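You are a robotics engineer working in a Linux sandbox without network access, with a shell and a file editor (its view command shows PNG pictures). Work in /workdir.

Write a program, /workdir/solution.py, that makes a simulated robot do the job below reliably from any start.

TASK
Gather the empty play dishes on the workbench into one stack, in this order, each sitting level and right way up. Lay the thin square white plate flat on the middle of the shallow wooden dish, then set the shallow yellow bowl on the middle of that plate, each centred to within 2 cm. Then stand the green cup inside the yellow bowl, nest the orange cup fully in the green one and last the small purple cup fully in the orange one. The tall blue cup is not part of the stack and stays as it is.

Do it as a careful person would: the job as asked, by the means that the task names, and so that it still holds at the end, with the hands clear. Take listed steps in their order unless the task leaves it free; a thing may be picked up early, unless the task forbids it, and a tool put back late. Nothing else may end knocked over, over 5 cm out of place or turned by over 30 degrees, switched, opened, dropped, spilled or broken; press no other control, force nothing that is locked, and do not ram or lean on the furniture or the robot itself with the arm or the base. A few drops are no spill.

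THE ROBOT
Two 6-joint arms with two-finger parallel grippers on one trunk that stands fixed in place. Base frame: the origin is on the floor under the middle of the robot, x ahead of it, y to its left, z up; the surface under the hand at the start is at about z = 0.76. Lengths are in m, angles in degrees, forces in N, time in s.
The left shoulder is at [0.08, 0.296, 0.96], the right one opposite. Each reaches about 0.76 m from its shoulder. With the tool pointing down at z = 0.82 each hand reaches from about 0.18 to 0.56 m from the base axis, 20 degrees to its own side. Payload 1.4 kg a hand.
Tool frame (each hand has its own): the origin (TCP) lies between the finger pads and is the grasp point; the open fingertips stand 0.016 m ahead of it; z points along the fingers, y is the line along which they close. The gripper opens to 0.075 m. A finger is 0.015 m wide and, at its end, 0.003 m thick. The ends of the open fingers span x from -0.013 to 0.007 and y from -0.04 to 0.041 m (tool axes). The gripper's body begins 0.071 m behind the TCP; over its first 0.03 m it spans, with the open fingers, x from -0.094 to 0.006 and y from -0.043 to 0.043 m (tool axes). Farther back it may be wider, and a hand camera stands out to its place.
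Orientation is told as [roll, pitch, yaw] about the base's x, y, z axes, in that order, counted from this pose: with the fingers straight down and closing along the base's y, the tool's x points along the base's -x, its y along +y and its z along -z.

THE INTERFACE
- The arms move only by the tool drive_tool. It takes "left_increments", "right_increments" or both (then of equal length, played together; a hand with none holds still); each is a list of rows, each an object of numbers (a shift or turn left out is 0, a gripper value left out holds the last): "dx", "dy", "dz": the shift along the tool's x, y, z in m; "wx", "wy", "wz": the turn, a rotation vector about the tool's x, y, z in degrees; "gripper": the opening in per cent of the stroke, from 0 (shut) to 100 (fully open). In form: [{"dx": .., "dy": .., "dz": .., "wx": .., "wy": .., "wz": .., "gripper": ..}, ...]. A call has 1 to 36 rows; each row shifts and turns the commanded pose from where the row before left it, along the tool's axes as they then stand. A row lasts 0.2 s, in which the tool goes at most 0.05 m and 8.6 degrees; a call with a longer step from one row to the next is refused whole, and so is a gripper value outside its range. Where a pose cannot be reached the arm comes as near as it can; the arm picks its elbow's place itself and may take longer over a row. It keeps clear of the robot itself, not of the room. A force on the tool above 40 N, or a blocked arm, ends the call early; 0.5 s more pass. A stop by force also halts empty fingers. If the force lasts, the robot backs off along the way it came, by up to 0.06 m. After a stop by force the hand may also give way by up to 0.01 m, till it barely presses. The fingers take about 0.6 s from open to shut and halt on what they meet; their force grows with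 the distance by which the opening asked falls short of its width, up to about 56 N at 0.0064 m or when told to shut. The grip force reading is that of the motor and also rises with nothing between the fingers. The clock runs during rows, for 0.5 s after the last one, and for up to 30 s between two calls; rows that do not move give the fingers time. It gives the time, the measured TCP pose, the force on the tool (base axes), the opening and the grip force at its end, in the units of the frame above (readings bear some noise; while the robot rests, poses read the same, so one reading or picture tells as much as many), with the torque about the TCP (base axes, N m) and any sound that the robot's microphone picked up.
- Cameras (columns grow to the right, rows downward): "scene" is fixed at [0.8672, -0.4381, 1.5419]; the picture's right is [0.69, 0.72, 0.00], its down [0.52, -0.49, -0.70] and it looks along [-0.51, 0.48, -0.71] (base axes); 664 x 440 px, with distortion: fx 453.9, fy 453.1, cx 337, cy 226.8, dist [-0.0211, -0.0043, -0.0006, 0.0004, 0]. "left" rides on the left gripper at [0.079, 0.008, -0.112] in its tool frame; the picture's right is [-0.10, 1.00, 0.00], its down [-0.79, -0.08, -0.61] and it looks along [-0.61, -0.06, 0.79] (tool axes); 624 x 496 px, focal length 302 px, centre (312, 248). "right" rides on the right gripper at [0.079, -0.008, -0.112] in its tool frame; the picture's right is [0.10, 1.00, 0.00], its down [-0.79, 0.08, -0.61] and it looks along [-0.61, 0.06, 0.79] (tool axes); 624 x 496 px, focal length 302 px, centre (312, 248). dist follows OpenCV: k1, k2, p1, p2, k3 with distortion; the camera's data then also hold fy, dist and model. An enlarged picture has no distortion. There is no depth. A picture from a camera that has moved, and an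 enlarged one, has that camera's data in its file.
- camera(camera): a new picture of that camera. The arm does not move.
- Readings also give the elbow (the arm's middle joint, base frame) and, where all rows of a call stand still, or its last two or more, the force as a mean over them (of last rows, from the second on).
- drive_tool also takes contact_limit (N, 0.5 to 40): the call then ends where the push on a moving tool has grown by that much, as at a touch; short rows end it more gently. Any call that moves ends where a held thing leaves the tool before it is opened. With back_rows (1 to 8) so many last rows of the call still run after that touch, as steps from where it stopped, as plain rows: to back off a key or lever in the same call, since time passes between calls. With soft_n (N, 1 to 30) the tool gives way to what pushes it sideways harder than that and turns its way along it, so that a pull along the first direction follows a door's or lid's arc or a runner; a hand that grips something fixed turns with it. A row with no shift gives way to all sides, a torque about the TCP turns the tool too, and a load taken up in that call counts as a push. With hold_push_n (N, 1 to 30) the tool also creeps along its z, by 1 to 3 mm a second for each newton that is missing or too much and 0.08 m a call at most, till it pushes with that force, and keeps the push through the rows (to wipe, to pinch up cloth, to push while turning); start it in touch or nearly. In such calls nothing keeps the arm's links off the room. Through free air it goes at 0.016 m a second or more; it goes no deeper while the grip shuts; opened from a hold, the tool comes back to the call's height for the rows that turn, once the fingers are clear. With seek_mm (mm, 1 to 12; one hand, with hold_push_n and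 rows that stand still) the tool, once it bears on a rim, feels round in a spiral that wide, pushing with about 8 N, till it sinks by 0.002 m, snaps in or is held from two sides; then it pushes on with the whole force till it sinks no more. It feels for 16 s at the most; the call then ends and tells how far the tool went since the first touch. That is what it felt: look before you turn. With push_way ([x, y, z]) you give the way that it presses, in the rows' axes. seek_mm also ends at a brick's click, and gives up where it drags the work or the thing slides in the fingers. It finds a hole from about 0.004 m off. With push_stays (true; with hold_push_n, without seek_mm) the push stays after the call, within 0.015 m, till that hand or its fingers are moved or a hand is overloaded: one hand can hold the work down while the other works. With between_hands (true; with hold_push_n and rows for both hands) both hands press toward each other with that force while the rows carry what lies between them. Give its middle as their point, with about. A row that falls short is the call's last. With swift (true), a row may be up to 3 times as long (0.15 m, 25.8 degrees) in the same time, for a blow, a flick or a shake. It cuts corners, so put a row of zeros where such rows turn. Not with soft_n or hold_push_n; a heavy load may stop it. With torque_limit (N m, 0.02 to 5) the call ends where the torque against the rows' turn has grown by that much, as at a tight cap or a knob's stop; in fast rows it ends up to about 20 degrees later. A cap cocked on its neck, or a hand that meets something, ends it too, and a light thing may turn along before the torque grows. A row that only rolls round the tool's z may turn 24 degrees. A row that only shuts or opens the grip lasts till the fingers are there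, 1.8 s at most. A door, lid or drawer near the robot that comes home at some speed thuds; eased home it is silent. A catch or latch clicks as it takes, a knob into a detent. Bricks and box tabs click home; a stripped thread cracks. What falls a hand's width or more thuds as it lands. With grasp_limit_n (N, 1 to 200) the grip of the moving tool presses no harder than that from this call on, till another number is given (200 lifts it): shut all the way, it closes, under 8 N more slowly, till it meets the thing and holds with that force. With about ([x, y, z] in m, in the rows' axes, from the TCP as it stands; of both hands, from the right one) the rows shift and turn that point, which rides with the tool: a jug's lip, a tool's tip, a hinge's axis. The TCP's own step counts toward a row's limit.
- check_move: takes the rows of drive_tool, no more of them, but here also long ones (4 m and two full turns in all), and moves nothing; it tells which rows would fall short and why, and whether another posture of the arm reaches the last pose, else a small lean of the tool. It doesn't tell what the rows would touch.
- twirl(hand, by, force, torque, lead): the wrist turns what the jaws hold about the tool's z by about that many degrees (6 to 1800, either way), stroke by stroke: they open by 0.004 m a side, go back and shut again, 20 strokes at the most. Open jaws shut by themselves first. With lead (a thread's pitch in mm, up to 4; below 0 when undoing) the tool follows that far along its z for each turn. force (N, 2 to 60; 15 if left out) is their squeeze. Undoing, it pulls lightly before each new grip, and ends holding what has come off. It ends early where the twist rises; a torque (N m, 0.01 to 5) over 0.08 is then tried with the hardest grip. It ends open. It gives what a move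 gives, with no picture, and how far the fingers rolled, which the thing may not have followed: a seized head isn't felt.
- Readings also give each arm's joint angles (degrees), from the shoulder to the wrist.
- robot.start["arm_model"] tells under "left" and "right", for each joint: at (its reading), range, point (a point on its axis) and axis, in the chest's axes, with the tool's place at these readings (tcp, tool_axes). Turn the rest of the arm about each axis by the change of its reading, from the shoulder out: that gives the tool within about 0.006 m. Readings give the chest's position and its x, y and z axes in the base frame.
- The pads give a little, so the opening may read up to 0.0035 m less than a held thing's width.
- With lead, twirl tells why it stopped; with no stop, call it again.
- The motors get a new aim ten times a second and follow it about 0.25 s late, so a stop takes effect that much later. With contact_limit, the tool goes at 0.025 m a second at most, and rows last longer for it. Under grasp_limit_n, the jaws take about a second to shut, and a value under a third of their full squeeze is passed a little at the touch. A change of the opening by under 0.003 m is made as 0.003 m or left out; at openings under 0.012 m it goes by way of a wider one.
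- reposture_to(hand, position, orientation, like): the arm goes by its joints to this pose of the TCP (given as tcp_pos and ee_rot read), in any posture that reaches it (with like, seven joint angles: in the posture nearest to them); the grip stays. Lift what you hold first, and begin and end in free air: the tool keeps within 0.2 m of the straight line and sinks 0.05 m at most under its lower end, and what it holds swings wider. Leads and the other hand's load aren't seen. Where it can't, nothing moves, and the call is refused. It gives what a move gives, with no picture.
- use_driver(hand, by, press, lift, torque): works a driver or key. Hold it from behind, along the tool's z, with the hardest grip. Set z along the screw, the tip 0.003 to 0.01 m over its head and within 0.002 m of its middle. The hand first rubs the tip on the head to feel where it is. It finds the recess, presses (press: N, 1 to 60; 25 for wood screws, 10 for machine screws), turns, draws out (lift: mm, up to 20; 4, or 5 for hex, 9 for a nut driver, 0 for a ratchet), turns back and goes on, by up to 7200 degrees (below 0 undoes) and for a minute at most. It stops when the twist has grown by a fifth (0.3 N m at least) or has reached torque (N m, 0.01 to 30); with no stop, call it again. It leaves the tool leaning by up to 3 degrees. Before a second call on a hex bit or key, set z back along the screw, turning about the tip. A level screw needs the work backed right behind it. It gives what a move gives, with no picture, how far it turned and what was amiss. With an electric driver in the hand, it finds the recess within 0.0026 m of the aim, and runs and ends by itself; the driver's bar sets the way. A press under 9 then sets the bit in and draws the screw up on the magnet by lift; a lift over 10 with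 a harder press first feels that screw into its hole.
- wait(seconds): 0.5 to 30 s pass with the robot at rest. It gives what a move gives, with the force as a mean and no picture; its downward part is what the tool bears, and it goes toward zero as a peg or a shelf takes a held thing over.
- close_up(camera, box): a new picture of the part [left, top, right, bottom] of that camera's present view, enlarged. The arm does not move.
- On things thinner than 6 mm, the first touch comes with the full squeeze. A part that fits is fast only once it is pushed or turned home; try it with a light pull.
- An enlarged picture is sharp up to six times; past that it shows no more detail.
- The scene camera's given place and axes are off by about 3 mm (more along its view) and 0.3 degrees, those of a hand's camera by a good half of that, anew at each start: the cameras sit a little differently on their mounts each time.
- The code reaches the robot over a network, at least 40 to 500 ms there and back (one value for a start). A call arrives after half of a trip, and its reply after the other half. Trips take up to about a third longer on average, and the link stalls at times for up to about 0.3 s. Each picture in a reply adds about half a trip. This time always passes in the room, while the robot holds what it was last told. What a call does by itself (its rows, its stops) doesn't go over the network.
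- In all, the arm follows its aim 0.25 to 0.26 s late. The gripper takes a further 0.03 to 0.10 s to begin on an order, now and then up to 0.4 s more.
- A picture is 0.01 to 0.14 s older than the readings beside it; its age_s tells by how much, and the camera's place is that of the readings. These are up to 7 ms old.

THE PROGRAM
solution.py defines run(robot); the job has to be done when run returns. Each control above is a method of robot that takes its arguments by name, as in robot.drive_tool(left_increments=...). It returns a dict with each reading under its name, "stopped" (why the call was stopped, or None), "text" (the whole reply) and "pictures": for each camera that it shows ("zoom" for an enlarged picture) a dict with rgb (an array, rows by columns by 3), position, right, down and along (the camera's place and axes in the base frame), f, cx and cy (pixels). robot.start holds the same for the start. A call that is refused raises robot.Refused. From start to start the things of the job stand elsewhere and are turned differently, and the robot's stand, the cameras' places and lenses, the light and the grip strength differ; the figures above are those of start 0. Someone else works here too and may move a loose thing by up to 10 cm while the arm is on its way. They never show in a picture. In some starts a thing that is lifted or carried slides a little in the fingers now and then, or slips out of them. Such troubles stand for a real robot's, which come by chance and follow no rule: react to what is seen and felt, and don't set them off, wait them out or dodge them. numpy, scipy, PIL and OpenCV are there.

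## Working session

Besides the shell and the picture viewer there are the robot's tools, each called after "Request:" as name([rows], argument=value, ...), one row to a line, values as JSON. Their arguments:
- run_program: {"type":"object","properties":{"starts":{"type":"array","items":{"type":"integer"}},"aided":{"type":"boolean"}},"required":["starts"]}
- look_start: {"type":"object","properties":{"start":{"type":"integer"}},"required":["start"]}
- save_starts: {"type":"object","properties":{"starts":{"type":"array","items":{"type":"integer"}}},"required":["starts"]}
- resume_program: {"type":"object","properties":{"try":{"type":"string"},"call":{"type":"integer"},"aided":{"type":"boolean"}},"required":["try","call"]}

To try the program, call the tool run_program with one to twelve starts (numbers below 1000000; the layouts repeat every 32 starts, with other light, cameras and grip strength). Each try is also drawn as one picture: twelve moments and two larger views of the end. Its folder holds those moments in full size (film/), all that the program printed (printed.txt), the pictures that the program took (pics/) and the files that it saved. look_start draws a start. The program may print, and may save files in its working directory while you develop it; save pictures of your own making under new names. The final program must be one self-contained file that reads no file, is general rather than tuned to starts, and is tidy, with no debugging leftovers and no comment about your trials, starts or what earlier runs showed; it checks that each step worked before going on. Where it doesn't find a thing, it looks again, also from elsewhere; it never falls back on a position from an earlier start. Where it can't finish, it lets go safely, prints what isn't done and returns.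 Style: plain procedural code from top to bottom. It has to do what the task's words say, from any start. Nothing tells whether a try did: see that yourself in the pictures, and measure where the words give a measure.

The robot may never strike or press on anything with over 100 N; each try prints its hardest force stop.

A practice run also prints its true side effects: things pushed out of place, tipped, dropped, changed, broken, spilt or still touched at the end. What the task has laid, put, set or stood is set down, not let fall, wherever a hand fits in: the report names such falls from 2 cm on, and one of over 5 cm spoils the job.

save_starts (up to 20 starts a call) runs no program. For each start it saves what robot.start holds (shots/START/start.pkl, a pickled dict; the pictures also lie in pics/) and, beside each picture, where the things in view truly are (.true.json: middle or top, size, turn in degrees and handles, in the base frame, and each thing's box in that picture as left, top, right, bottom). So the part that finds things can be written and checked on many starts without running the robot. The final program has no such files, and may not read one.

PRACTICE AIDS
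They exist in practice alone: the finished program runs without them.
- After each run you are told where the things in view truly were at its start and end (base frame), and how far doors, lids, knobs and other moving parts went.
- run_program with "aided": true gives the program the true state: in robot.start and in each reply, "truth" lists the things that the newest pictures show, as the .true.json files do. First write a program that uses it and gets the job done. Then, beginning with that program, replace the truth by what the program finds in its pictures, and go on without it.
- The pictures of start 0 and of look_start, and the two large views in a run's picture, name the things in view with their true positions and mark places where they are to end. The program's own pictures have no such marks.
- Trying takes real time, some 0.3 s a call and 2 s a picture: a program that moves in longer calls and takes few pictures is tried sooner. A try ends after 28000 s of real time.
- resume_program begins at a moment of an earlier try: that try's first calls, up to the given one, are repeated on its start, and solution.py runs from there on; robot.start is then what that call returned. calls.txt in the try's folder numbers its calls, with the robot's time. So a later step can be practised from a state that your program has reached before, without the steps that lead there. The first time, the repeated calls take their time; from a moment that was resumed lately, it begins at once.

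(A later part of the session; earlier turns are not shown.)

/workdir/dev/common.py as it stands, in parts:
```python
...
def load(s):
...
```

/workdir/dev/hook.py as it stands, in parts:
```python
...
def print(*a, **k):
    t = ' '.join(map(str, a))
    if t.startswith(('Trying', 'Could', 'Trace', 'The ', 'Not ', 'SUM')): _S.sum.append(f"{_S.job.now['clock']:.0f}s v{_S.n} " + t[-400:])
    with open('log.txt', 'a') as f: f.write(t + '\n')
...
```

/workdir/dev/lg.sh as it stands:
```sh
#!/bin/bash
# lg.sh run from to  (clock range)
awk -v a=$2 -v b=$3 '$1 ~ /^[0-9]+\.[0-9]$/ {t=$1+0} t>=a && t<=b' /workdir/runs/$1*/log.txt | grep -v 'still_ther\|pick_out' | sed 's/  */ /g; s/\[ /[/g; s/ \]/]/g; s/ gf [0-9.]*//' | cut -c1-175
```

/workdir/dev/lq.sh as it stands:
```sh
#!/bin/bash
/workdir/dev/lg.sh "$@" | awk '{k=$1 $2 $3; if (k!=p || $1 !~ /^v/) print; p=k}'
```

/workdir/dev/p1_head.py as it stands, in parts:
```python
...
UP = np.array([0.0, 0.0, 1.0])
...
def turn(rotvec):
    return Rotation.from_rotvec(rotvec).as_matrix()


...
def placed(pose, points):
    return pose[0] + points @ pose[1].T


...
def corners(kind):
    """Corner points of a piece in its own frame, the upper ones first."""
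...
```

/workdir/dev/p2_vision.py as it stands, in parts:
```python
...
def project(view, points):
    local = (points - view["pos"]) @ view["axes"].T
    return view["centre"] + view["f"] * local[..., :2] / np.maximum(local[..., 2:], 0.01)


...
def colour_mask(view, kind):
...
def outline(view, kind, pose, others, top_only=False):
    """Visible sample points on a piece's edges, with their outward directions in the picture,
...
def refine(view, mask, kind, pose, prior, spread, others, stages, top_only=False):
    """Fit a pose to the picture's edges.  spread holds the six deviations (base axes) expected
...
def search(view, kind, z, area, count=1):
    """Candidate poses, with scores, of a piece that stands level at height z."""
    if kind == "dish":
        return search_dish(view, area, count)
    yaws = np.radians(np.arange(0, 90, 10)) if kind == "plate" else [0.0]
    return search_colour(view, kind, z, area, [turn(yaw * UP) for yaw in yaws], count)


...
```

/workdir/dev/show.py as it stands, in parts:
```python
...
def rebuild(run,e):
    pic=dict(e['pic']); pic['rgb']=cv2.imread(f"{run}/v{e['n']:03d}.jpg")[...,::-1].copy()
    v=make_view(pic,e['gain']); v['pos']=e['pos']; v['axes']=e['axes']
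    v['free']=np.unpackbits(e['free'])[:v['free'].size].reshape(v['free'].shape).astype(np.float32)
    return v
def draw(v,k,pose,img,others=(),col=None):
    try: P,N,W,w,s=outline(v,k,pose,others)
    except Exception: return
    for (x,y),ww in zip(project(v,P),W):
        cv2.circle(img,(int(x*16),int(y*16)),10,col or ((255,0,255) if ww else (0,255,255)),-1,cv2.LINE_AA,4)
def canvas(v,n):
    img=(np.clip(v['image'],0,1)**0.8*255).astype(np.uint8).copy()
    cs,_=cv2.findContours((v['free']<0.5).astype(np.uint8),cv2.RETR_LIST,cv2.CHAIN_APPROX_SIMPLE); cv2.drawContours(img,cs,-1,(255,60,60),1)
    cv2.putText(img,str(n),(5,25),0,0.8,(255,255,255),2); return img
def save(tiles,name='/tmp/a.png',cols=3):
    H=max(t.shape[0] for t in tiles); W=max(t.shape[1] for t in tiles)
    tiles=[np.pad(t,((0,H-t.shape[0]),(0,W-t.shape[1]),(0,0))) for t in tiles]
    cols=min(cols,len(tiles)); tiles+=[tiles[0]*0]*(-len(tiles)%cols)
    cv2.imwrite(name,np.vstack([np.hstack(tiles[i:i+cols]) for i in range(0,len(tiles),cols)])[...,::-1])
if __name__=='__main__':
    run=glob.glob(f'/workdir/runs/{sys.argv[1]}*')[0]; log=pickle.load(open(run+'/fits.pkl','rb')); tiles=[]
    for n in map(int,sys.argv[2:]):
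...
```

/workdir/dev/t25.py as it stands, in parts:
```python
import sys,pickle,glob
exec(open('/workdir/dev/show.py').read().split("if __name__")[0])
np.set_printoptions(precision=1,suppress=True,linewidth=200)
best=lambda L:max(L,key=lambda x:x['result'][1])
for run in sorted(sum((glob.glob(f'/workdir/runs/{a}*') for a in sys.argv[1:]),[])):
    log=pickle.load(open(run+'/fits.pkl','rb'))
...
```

Request:
save_starts(starts=[100,101,102,103,104,105,106,107,200,201,202,203,204,205,206,207,208,209,210,211])

```text
shots/100: start.pkl, pics/000_scene.true.json, pics/000_right.true.json, pics/000_left.true.json
shots/101: start.pkl, pics/000_scene.true.json, pics/000_right.true.json, pics/000_left.true.json
shots/102: start.pkl, pics/000_scene.true.json, pics/000_right.true.json, pics/000_left.true.json
shots/103: start.pkl, pics/000_scene.true.json, pics/000_right.true.json, pics/000_left.true.json
shots/104: start.pkl, pics/000_scene.true.json, pics/000_right.true.json, pics/000_left.true.json
shots/105: start.pkl, pics/000_scene.true.json, pics/000_right.true.json, pics/000_left.true.json
shots/106: start.pkl, pics/000_scene.true.json, pics/000_right.true.json, pics/000_left.true.json
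shots/107: start.pkl, pics/000_scene.true.json, pics/000_right.true.json, pics/000_left.true.json
shots/200: start.pkl, pics/000_scene.true.json, pics/000_right.true.json, pics/000_left.true.json
shots/201: start.pkl, pics/000_scene.true.json, pics/000_right.true.json, pics/000_left.true.json
shots/202: start.pkl, pics/000_scene.true.json, pics/000_right.true.json, pics/000_left.true.json
shots/203: start.pkl, pics/000_scene.true.json, pics/000_right.true.json, pics/000_left.true.json
shots/204: start.pkl, pics/000_scene.true.json, pics/000_right.true.json, pics/000_left.true.json
shots/205: start.pkl, pics/000_scene.true.json, pics/000_right.true.json, pics/000_left.true.json
shots/206: start.pkl, pics/000_scene.true.json, pics/000_right.true.json, pics/000_left.true.json
shots/207: start.pkl, pics/000_scene.true.json, pics/000_right.true.json, pics/000_left.true.json
shots/208: start.pkl, pics/000_scene.true.json, pics/000_right.true.json, pics/000_left.true.json
shots/209: start.pkl, pics/000_scene.true.json, pics/000_right.true.json, pics/000_left.true.json
shots/210: start.pkl, pics/000_scene.true.json, pics/000_right.true.json, pics/000_left.true.json
shots/211: start.pkl, pics/000_scene.true.json, pics/000_right.true.json, pics/000_left.true.json
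```

Request:
save_starts(starts=[212,213,214,215,216,217,218,219,220,221,222,223,224,225,226,227,228,229,230,231])

```text
shots/212: start.pkl, pics/000_scene.true.json, pics/000_right.true.json, pics/000_left.true.json
shots/213: start.pkl, pics/000_scene.true.json, pics/000_right.true.json, pics/000_left.true.json
shots/214: start.pkl, pics/000_scene.true.json, pics/000_right.true.json, pics/000_left.true.json
shots/215: start.pkl, pics/000_scene.true.json, pics/000_right.true.json, pics/000_left.true.json
shots/216: start.pkl, pics/000_scene.true.json, pics/000_right.true.json, pics/000_left.true.json
shots/217: start.pkl, pics/000_scene.true.json, pics/000_right.true.json, pics/000_left.true.json
shots/218: start.pkl, pics/000_scene.true.json, pics/000_right.true.json, pics/000_left.true.json
shots/219: start.pkl, pics/000_scene.true.json, pics/000_right.true.json, pics/000_left.true.json
shots/220: start.pkl, pics/000_scene.true.json, pics/000_right.true.json, pics/000_left.true.json
shots/221: start.pkl, pics/000_scene.true.json, pics/000_right.true.json, pics/000_left.true.json
shots/222: start.pkl, pics/000_scene.true.json, pics/000_right.true.json, pics/000_left.true.json
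shots/223: start.pkl, pics/000_scene.true.json, pics/000_right.true.json, pics/000_left.true.json
shots/224: start.pkl, pics/000_scene.true.json, pics/000_right.true.json, pics/000_left.true.json
shots/225: start.pkl, pics/000_scene.true.json, pics/000_right.true.json, pics/000_left.true.json
shots/226: start.pkl, pics/000_scene.true.json, pics/000_right.true.json, pics/000_left.true.json
shots/227: start.pkl, pics/000_scene.true.json, pics/000_right.true.json, pics/000_left.true.json
shots/228: start.pkl, pics/000_scene.true.json, pics/000_right.true.json, pics/000_left.true.json
shots/229: start.pkl, pics/000_scene.true.json, pics/000_right.true.json, pics/000_left.true.json
shots/230: start.pkl, pics/000_scene.true.json, pics/000_right.true.json, pics/000_left.true.json
shots/231: start.pkl, pics/000_scene.true.json, pics/000_right.true.json, pics/000_left.true.json
```

Request:
save_starts(starts=[232,233,234,235,236,237,238,239,240,241,242,243,244,245,246,247,248,249,250,251])

```text
shots/232: start.pkl, pics/000_scene.true.json, pics/000_right.true.json, pics/000_left.true.json
shots/233: start.pkl, pics/000_scene.true.json, pics/000_right.true.json, pics/000_left.true.json
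shots/234: start.pkl, pics/000_scene.true.json, pics/000_right.true.json, pics/000_left.true.json
shots/235: start.pkl, pics/000_scene.true.json, pics/000_right.true.json, pics/000_left.true.json
shots/236: start.pkl, pics/000_scene.true.json, pics/000_right.true.json, pics/000_left.true.json
shots/237: start.pkl, pics/000_scene.true.json, pics/000_right.true.json, pics/000_left.true.json
shots/238: start.pkl, pics/000_scene.true.json, pics/000_right.true.json, pics/000_left.true.json
shots/239: start.pkl, pics/000_scene.true.json, pics/000_right.true.json, pics/000_left.true.json
shots/240: start.pkl, pics/000_scene.true.json, pics/000_right.true.json, pics/000_left.true.json
shots/241: start.pkl, pics/000_scene.true.json, pics/000_right.true.json, pics/000_left.true.json
shots/242: start.pkl, pics/000_scene.true.json, pics/000_right.true.json, pics/000_left.true.json
shots/243: start.pkl, pics/000_scene.true.json, pics/000_right.true.json, pics/000_left.true.json
shots/244: start.pkl, pics/000_scene.true.json, pics/000_right.true.json, pics/000_left.true.json
shots/245: start.pkl, pics/000_scene.true.json, pics/000_right.true.json, pics/000_left.true.json
shots/246: start.pkl, pics/000_scene.true.json, pics/000_right.true.json, pics/000_left.true.json
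shots/247: start.pkl, pics/000_scene.true.json, pics/000_right.true.json, pics/000_left.true.json
shots/248: start.pkl, pics/000_scene.true.json, pics/000_right.true.json, pics/000_left.true.json
shots/249: start.pkl, pics/000_scene.true.json, pics/000_right.true.json, pics/000_left.true.json
shots/250: start.pkl, pics/000_scene.true.json, pics/000_right.true.json, pics/000_left.true.json
shots/251: start.pkl, pics/000_scene.true.json, pics/000_right.true.json, pics/000_left.true.json
```

```bash
cd /workdir/dev; python3 - <<'E'
import pickle,glob,numpy as np
np.set_printoptions(precision=2,suppress=True)
o=[]
for s in sorted(int(d.split('/')[-1]) for d in glob.glob('/workdir/shots/*')):
    st=pickle.load(open(f'/workdir/shots/{s}/start.pkl','rb')); p=st['pictures']['scene']; P=np.array(p['position']); a=np.array(p['along'])
    t=P+a*(0.78-P[2])/a[2]
    o.append((np.degrees(np.arctan2(P[1]-t[1],P[0]-t[0])),s,P,t[:2],p['f']))
for az,s,P,t,f in sorted(o,key=lambda x:x[0]): print(f"{s}({s%32}):{az:.0f}",end=' ')
print()
for az,s,P,t,f in o:
    if abs(az)>70: print(s,s%32,round(az),P,t,round(f))
E
```

```text
13(13):-88 238(14):-85 2(2):-80 236(12):-80 246(22):-79 229(5):-78 210(18):-77 219(27):-76 223(31):-74 16(16):-68 248(24):-68 240(16):-67 18(18):-63 218(26):-63 232(8):-62 204(12):-62 242(18):-62 17(17):-61 212(20):-60 100(4):-59 24(24):-58 231(7):-56 224(0):-56 25(25):-51 235(11):-51 12(12):-50 7(7):-49 226(2):-47 243(19):-45 8(8):-44 0(0):-44 203(11):-42 26(26):-42 207(15):-42 214(22):-42 105(9):-33 23(23):-32 107(11):-32 6(6):-30 27(27):-29 244(20):-23 19(19):-16 205(13):-3 206(14):-2 103(7):-1 21(21):3 106(10):4 209(17):7 14(14):17 217(25):18 15(15):23 251(27):23 30(30):24 11(11):26 22(22):30 28(28):30 249(25):33 101(5):33 233(9):34 220(28):37 1(1):38 230(6):39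 216(24):40 201(9):42 245(21):42 208(16):43 247(23):43 31(31):43 213(21):43 9(9):44 250(26):44 227(3):44 237(13):53 234(10):54 225(1):56 3(3):56 239(15):57 215(23):58 211(19):59 10(10):63 5(5):65 202(10):66 20(20):69 200(8):71 29(29):73 4(4):73 228(4):74 241(17):77 221(29):78 222(30):92 102(6):107 104(8):113 
2 2 -80 [ 0.55 -0.73  1.42] [0.38 0.21] 511
4 4 73 [0.49 0.49 1.69] [0.34 0.  ] 430
13 13 -88 [ 0.44 -0.73  1.52] [0.41 0.14] 478
29 29 73 [0.6  0.66 1.54] [0.4  0.02] 437
102 6 107 [0.25 0.7  1.49] [ 0.49 -0.08] 437
104 8 113 [0.18 0.87 1.41] [0.51 0.09] 428
200 8 71 [0.63 0.9  1.4 ] [0.35 0.1 ] 452
210 18 -77 [ 0.48 -0.68  1.54] [0.3 0.1] 436
219 27 -76 [ 0.46 -0.71  1.44] [0.27 0.05] 477
221 29 78 [0.56 0.7  1.49] [ 0.41 -0.  ] 446
222 30 92 [0.38 0.86 1.81] [ 0.41 -0.06] 590
223 31 -74 [ 0.57 -0.55  1.68] [0.4  0.05] 510
228 4 74 [0.52 0.61 1.58] [ 0.34 -0.  ] 436
229 5 -78 [ 0.59 -0.8   1.83] [0.39 0.16] 584
236 12 -80 [ 0.53 -0.69  1.52] [0.38 0.16] 475
238 14 -85 [ 0.32 -0.88  1.57] [ 0.26 -0.19] 447
241 17 77 [0.45 0.56 1.47] [ 0.29 -0.12] 468
246 22 -79 [ 0.51 -0.58  1.64] [0.38 0.09] 472
```

```bash
cd /workdir/dev; cat > fails.py <<'E'
import sys,re
exec(open('/workdir/dev/show.py').read().split("if __name__")[0])
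tiles=[]
for run in sorted(sum((glob.glob(f'/workdir/runs/{a}*') for a in sys.argv[1:]),[])):
    log=pickle.load(open(run+'/fits.pkl','rb')); seen=0
    for l in open(run+'/printed.txt'):
        m=re.search(r'v(\d+) Trying again: (the \w+ is not (where|in the f|seen).*)',l)
        if not m: continue
        n=int(m.group(1)); es=[e for e in log if e['n']==n]
        v=rebuild(run,es[0]); img=canvas(v,n); s=''
        for k in set(e['kind'] for e in es):
            e=max([e for e in es if e['kind']==k],key=lambda e:e['result'][1]); draw(v,k,e['result'][0],img,e['others']); s+=f" {k} a{e['result'][1]:.2f} s{e['result'][2]:.2f} d{np.linalg.norm(e['result'][0][0]-e['prior'][0])*1000:.0f}"
        cv2.putText(img,run.split('start')[1]+s,(5,img.shape[0]-10),0,0.6,(255,255,0),2)
        print(run[-12:],n,m.group(2),s); tiles.append(img[:420] if 0 else img)
save(tiles[:9])
E
python3 fails.py 040_start100 040_start102 040_start105 040_start106 040_start107
```

```text
040_start100 52 the green is not in the fingers.  green a0.56 s0.51 d1
040_start100 59 the orange is not where it was.  orange a1.00 s0.26 d10 purple a0.91 s0.86 d1
040_start100 62 the orange is not where it was.  orange a1.00 s0.28 d6 purple a0.95 s0.86 d1
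040_start102 59 the orange is not where it was.  orange a0.85 s1.00 d57
040_start102 79 the orange is not where it was.  orange a0.96 s0.20 d27 purple a0.96 s0.84 d3
040_start105 52 the green is not where it was.  orange a0.76 s0.84 d1 green a0.33 s0.51 d5
040_start106 61 the orange is not where it was.  orange a0.99 s0.26 d6 purple a0.98 s0.85 d0
040_start107 39 the orange is not where it was.  orange a0.02 s0.86 d4
```

View /tmp/a.png

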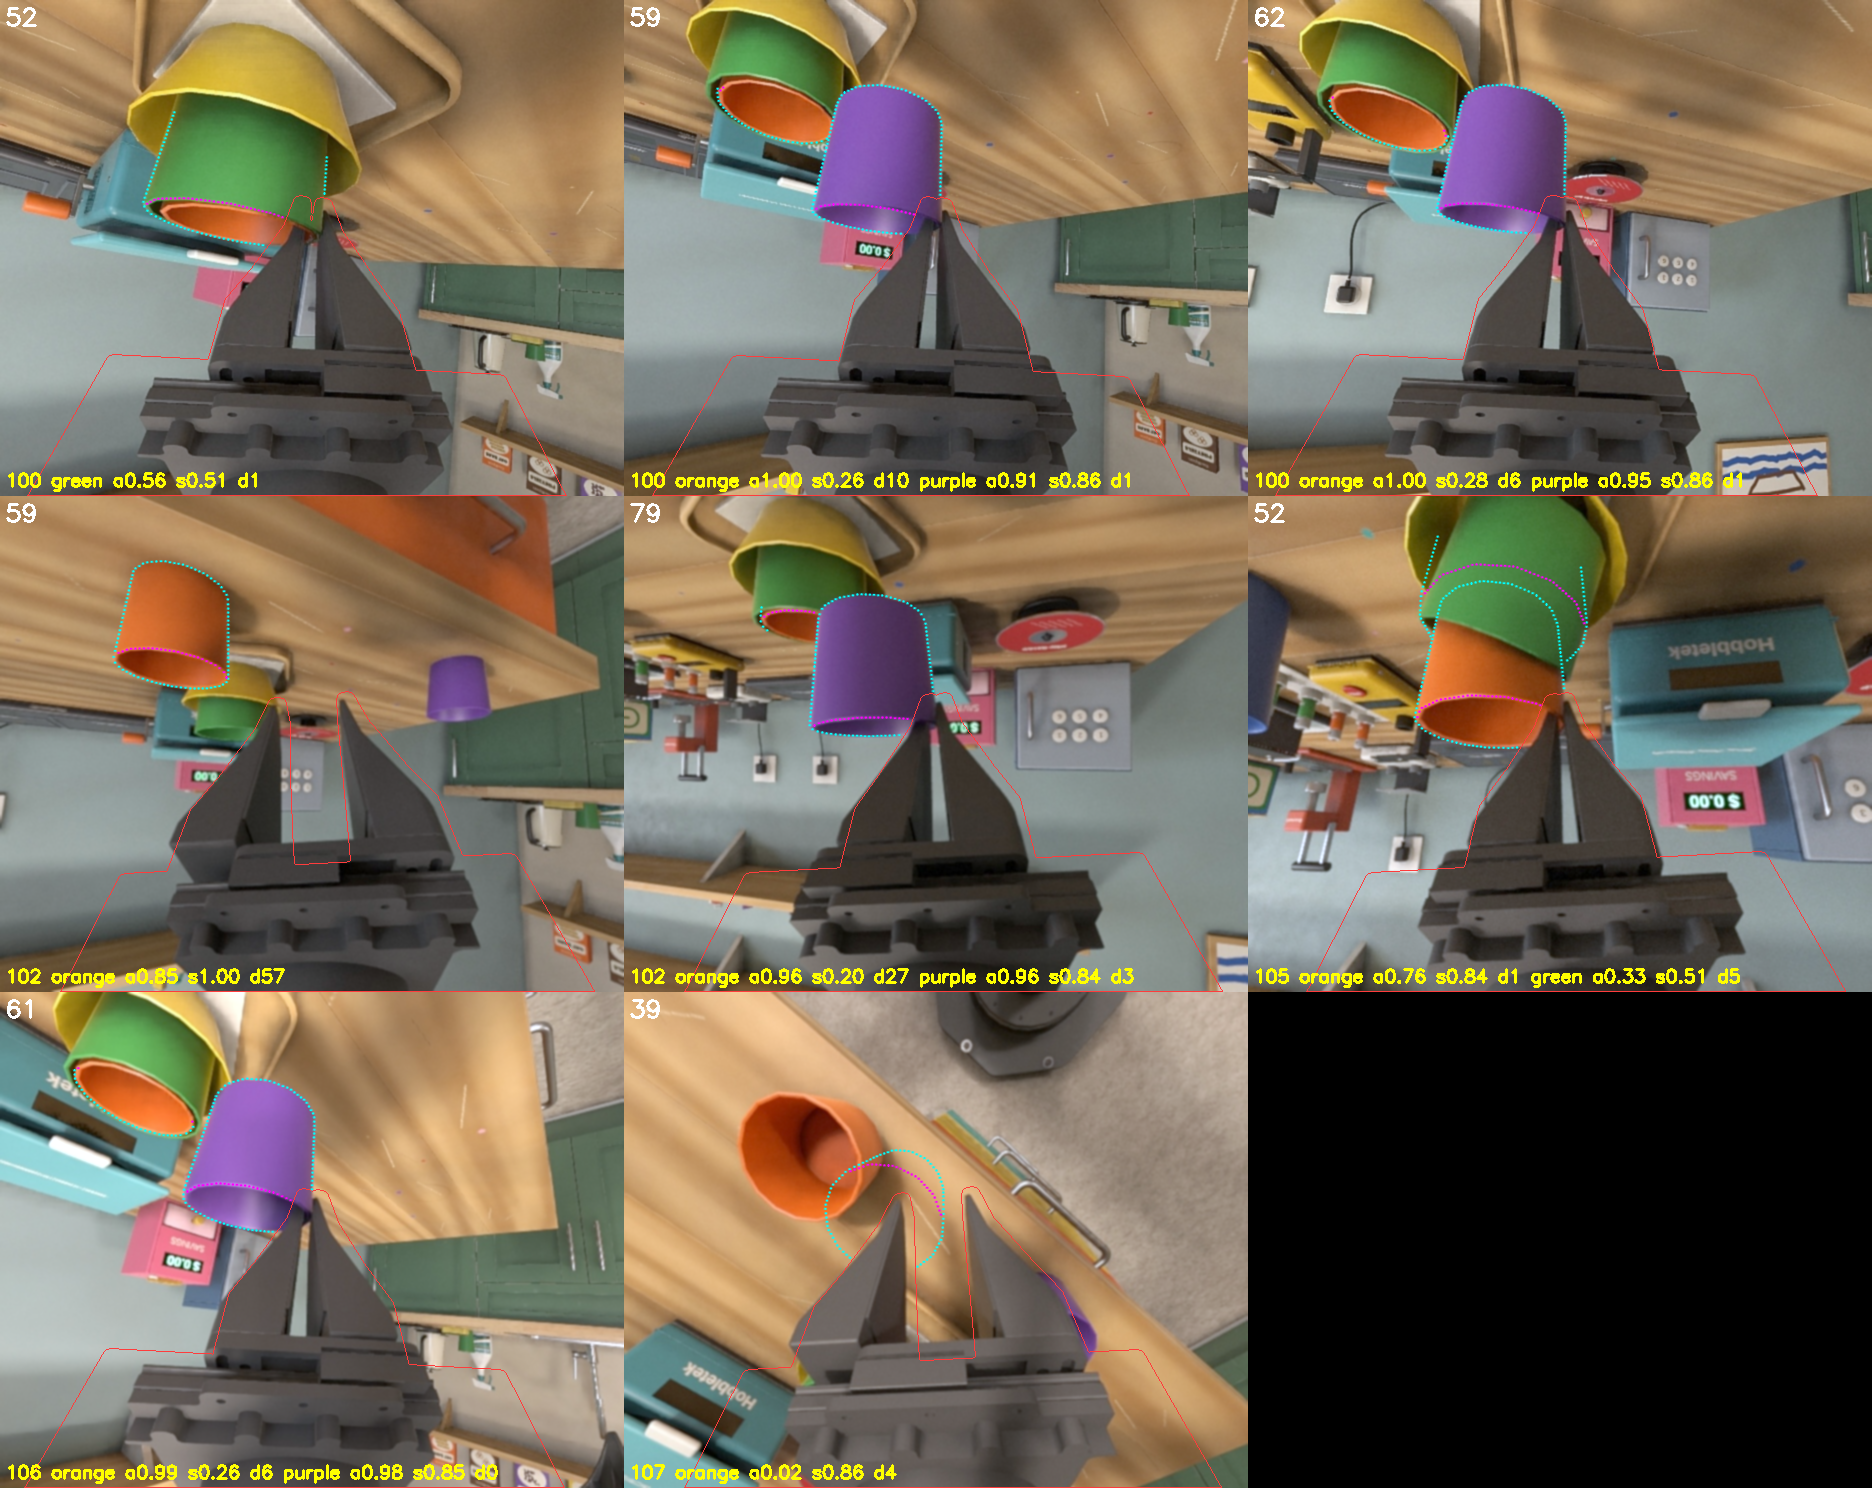

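```bash
cd /workdir/dev; ./lq.sh 040_start105 268 300 | cut -c1-150; python3 show.py 040_start105 48 49 50 51 52 15
```

```text
 269.6 pinch_vessel:reach l rows 2 at [420.7 172.1 819.3] miss [-1.3 1.3 -1.8] F [-4.6 0.1 0.2] open 30.1 q [-11 30 106 37 -37 79] 
 270.7 pinch_vessel:reach l rows 2 at [422. 170.4 820.9] miss [-0. -0.4 -0.2] F [-2.9 1.3 0.4] open 30.1 q [-11 30 106 37 -37 80] 
 272.9 pinch_vessel:grip l rows 5 at [423.2 169.1 822.1] miss [1.2 -1.7 1.] F [-2.9 0.8 0.2] open 3.0 q [-11 30 106 37 -37 79] 
 274.6 take_vessel:drive l rows 5 at [423. 169.5 846.7] miss [-0.2 0.4 -0.4] F [0.9 0.7 -2.5] open 3.0 q [-11 27 103 43 -37 80] 
 v048 check_hold orange a 0.96 s 0.84 dp [0.8 -5.2 -0.1] dr [0.2 0.5 31.2]
 281.5 stack_vessel:travel l rows 28 at [496. 101. 918.1] miss [-0.8 1.2 -1.] F [-2.9 2.5 -1.] open 3.0 q [-27 22 98 19 9 -17] 
 v049 check_hold orange a 0.97 s 0.84 dp [-2.5 0.6 2.2] dr [-0.5 -1.1 0.8]
 v049 sight green a 0.93 s 0.51 dp [-5.4 -4.3 3.] dr [-0.5 2.6 -1.6]
 error left [-4.4 12.9 -7.2] [2.2 2.1 1.]
 286.3 stack_vessel:travel l rows 14 at [530. 6.5 916.7] miss [0.9 -0.1 2.7] F [1. 0.4 1.7] open 3.0 q [-34 43 64 36 11 -24] 
 v050 check_hold orange a 0.96 s 0.83 dp [-3. 1.7 2.7] dr [-0.3 -1.1 2.4]
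 v050 sight green a 0.88 s 0.54 dp [-3.4 1.9 2.7] dr [-0.5 0.5 22.7]
 error left [-1.9 12.3 -10.2] [1.7 1.7 0.9]
 288.1 stack_vessel:reach l rows 2 at [529.3 6.9 903.9] miss [-0.1 0.4 -4.] F [3.5 -1.9 1.4] open 3.0 q [-35 43 65 35 12 -24] 
 289.3 stack_vessel:reach l rows 2 at [529.1 6.7 909.9] miss [-0.3 0.2 2.] F [-1.2 1.4 -2.4] open 3.0 q [-35 43 65 36 12 -24] 
 290.4 stack_vessel:reach l rows 2 at [531. 5.3 910.5] miss [1.6 -1.2 2.6] F [5. -3.7 0.7] open 3.0 q [-35 43 65 36 12 -24] 
 291.6 stack_vessel:reach l rows 2 at [528.1 7.5 903.8] miss [-1.3 1. -4.1] F [5.8 -3.9 0.2] open 3.0 q [-35 43 66 35 12 -24] 
 292.7 stack_vessel:reach l rows 2 at [529. 5.9 910.2] miss [-0.4 -0.6 2.3] F [2.4 -2. -0.5] open 3.0 q [-35 43 65 36 12 -24] 
 v051 check_hold orange a 0.96 s 0.83 dp [-3.2 1.2 2.8] dr [-0.6 -0.9 16.8]
 v051 sight green a 0.90 s 0.51 dp [-0.8 -0.2 1.4] dr [-0.2 0.7 2.1]
 error left [-2.8 12.2 -11.6] [1.8 1. 1.]
 294.8 stack_vessel:reach l rows 3 at [533.8 3.4 900.3] miss [0.2 -1.4 1.] F [-6.9 4.5 -1.4] open 3.0 q [-34 46 61 38 11 -23] 
 297.1 sink_into_cup:drive l rows 8 at [541. -0.9 885.] miss [6.8 -5.6 15.3] F [-0.1 -1.1 4.2] open 3.0 q [-34 46 64 32 11 -24] 
 v052 check_hold orange a 0.76 s 0.84 dp [0.6 -0.8 0.4] dr [-0.9 -0. -0.1]
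 v052 sight green a 0.33 s 0.51 dp [3.2 -2.1 -3.2] dr [-0.7 0.4 0.9]
Trying again: the green is not where it was.
 299.8 back_off:grip l rows 3 at [541. -0.8 884.9] miss [6.8 -5.5 15.2] F [0.2 -0.7 3.7] open 3.0 q [-34 46 64 32 11 -24] 
```

View /tmp/a.png

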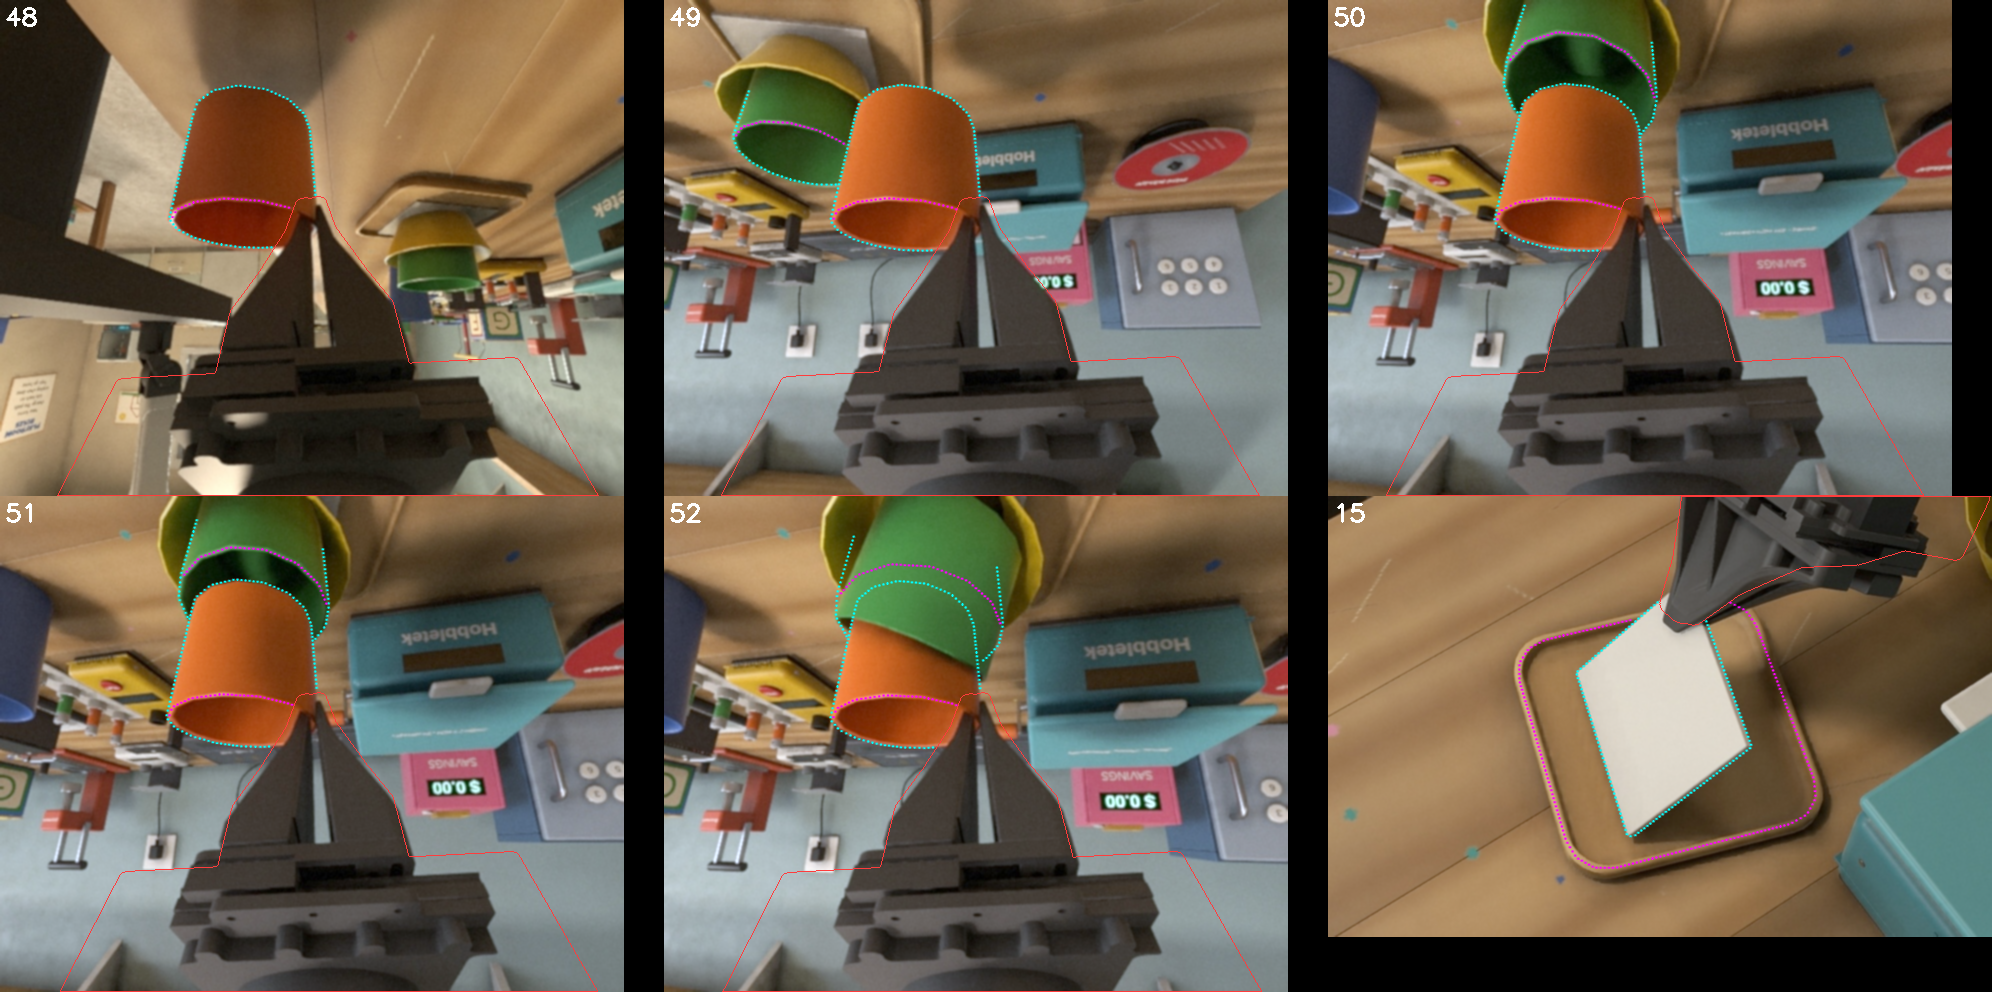

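```bash
cd /workdir/dev; ls -d ../runs/0* | sed 's/.*runs\///' | awk -F_ '{c[$1]++} END{for(k in c) printf "%s:%d ",k,c[k]; print ""}' | tr ' ' '\n' | sort | tr '\n' ' '; nproc; free -g | head -2; cat > t26.py <<'E'
import sys,pickle,glob
exec(open('/workdir/dev/show.py').read().split("if __name__")[0])
np.set_printoptions(precision=1,suppress=True,linewidth=200)
run='/workdir/runs/040_start105'; log=pickle.load(open(run+'/fits.pkl','rb'))
for n in (48,49,50,51):
    es=[e for e in log if e['n']==n and e['by']=='check_hold']; e=es[0]; v=rebuild(run,e)
    mask=colour_mask(v,'orange'); out=[]
    for ph in np.radians(np.arange(0,22.5,2.5)):
        pose=e['result'][0]; 
        # phase relative to camera direction
        d=(v['pos']-pose[0])@pose[1]; a0=np.arctan2(d[1],d[0]); S=pose[1]@turn((a0+ph)*UP)
        sp=np.array([.01,.01,.01,.1,.1,.0005,.4])
        r=refine(v,mask,'orange',(pose[0],S),(pose[0],S),sp,[],[(4,False),(3,False),(3,False),(2.5,False)])
        out.append(f"{np.linalg.norm(placed(r[0],0.028*UP)-v['pos'])*1000:.1f}/{r[1]:.2f}")
    print(n,' '.join(out),'| used',[f"{np.linalg.norm(placed(x['result'][0],0.028*UP)-v['pos'])*1000:.1f}/{x['result'][1]:.2f}" for x in es])
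print(e['pic'].keys(), e['pic'].get('dist'), e['pic']['f'])
E
python3 t26.py
```

```text
 003:1 004:3 005:1 006:2 007:1 008:1 009:2 010:4 011:1 012:1 013:6 014:1 015:1 016:1 017:6 018:1 019:1 020:1 021:1 022:8 023:1 024:1 025:1 026:1 027:4 028:8 029:1 030:1 031:8 032:6 033:1 034:1 035:1 036:1 037:1 038:6 039:8 040:8 2
               total        used        free      shared  buff/cache   available
Mem:               3           0           3           0           0           3
48 162.8/0.95 162.7/0.94 162.7/0.94 162.7/0.94 162.8/0.95 162.8/0.96 162.9/0.95 163.0/0.95 162.8/0.96 | used ['162.7/0.96']
49 159.4/0.94 159.4/0.93 159.4/0.92 159.5/0.93 159.6/0.94 159.4/0.96 159.5/0.98 159.4/0.96 159.3/0.96 | used ['159.6/0.97', '163.1/0.92']
50 158.2/0.94 158.3/0.95 158.1/0.92 158.1/0.90 158.1/0.91 158.1/0.94 158.1/0.95 158.1/0.96 158.0/0.95 | used ['158.4/0.96', '162.8/0.91']
51 158.1/0.95 158.2/0.93 158.1/0.91 158.2/0.90 157.9/0.91 158.0/0.93 158.0/0.96 158.0/0.96 158.0/0.96 | used ['158.2/0.96', '162.6/0.80']
dict_keys(['position', 'right', 'down', 'along', 'f', 'cx', 'cy', 'age_s']) None 301.8
```

```bash
cd /workdir/dev; cat > zoom.py <<'E'
import sys,pickle,glob
exec(open('/workdir/dev/show.py').read().split("if __name__")[0])
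def zoomed(v,fits,n,k=3,size=(230,200),focus=None):
    P=np.vstack([project(v,placed(p,corners(kd))) for kd,p,o in (focus or fits)]); c=(P.min(0)+P.max(0))/2
    H,W=v['free'].shape; x0=int(np.clip(c[0]-size[0]/2,0,W-size[0])); y0=int(np.clip(c[1]-size[1]/2,0,H-size[1]))
    img=cv2.resize((np.clip(v['image'],0,1)**0.8*255).astype(np.uint8)[y0:y0+size[1],x0:x0+size[0]],None,fx=k,fy=k,interpolation=cv2.INTER_CUBIC)
    for kd,p,o in fits:
        try: Q,N,Wd,w,s=outline(v,kd,p,o)
        except Exception: continue
        for (x,y),ww in zip((project(v,Q)-[x0,y0]+0.5)*k-0.5,Wd): cv2.circle(img,(int(x*16),int(y*16)),16,(255,0,255) if ww else (0,255,255),-1,cv2.LINE_AA,4)
    cv2.putText(img,str(n),(5,25),0,0.8,(255,255,255),2); return img
if __name__=='__main__':
    tiles=[]
    run=glob.glob(f'/workdir/runs/{sys.argv[1]}*')[0]; log=pickle.load(open(run+'/fits.pkl','rb'))
    for n in map(int,sys.argv[2:]):
        es=[e for e in log if e['n']==n]; v=rebuild(run,es[0]); fits=[]
        for k in set(e['kind'] for e in es):
            e=max([e for e in es if e['kind']==k],key=lambda e:e['result'][1]); fits.append((k,e['result'][0],e['others']))
        tiles.append(zoomed(v,fits,n,size=(220,260)))
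    save(tiles)
E
python3 zoom.py 040_start105 49 50 51; grep -A3 'v045\|v044\|v043' ../runs/040_start105/log.txt | grep 'measure\|SEAT' | cut -c1-150
```

```text
  v044 measure    green  a 0.93 s 0.72 dp [-1.2  0.   1.4] dr [ 0.  -0.5  9.2]
  v044 measure    green  a 0.93 s 0.72 dp [-1.2  0.   1.4] dr [ 0.  -0.5  9.2]
  v044 measure    green  a 0.93 s 0.72 dp [-1.2  0.   1.4] dr [ 0.  -0.5  9.2]
  v044 measure    green  a 0.93 s 0.72 dp [-1.2  0.   1.4] dr [ 0.  -0.5  9.2]
SEAT pl 20/mm 0.0/d | bo 0/mm 0.0/d | gr 1/mm 2.8/d
```

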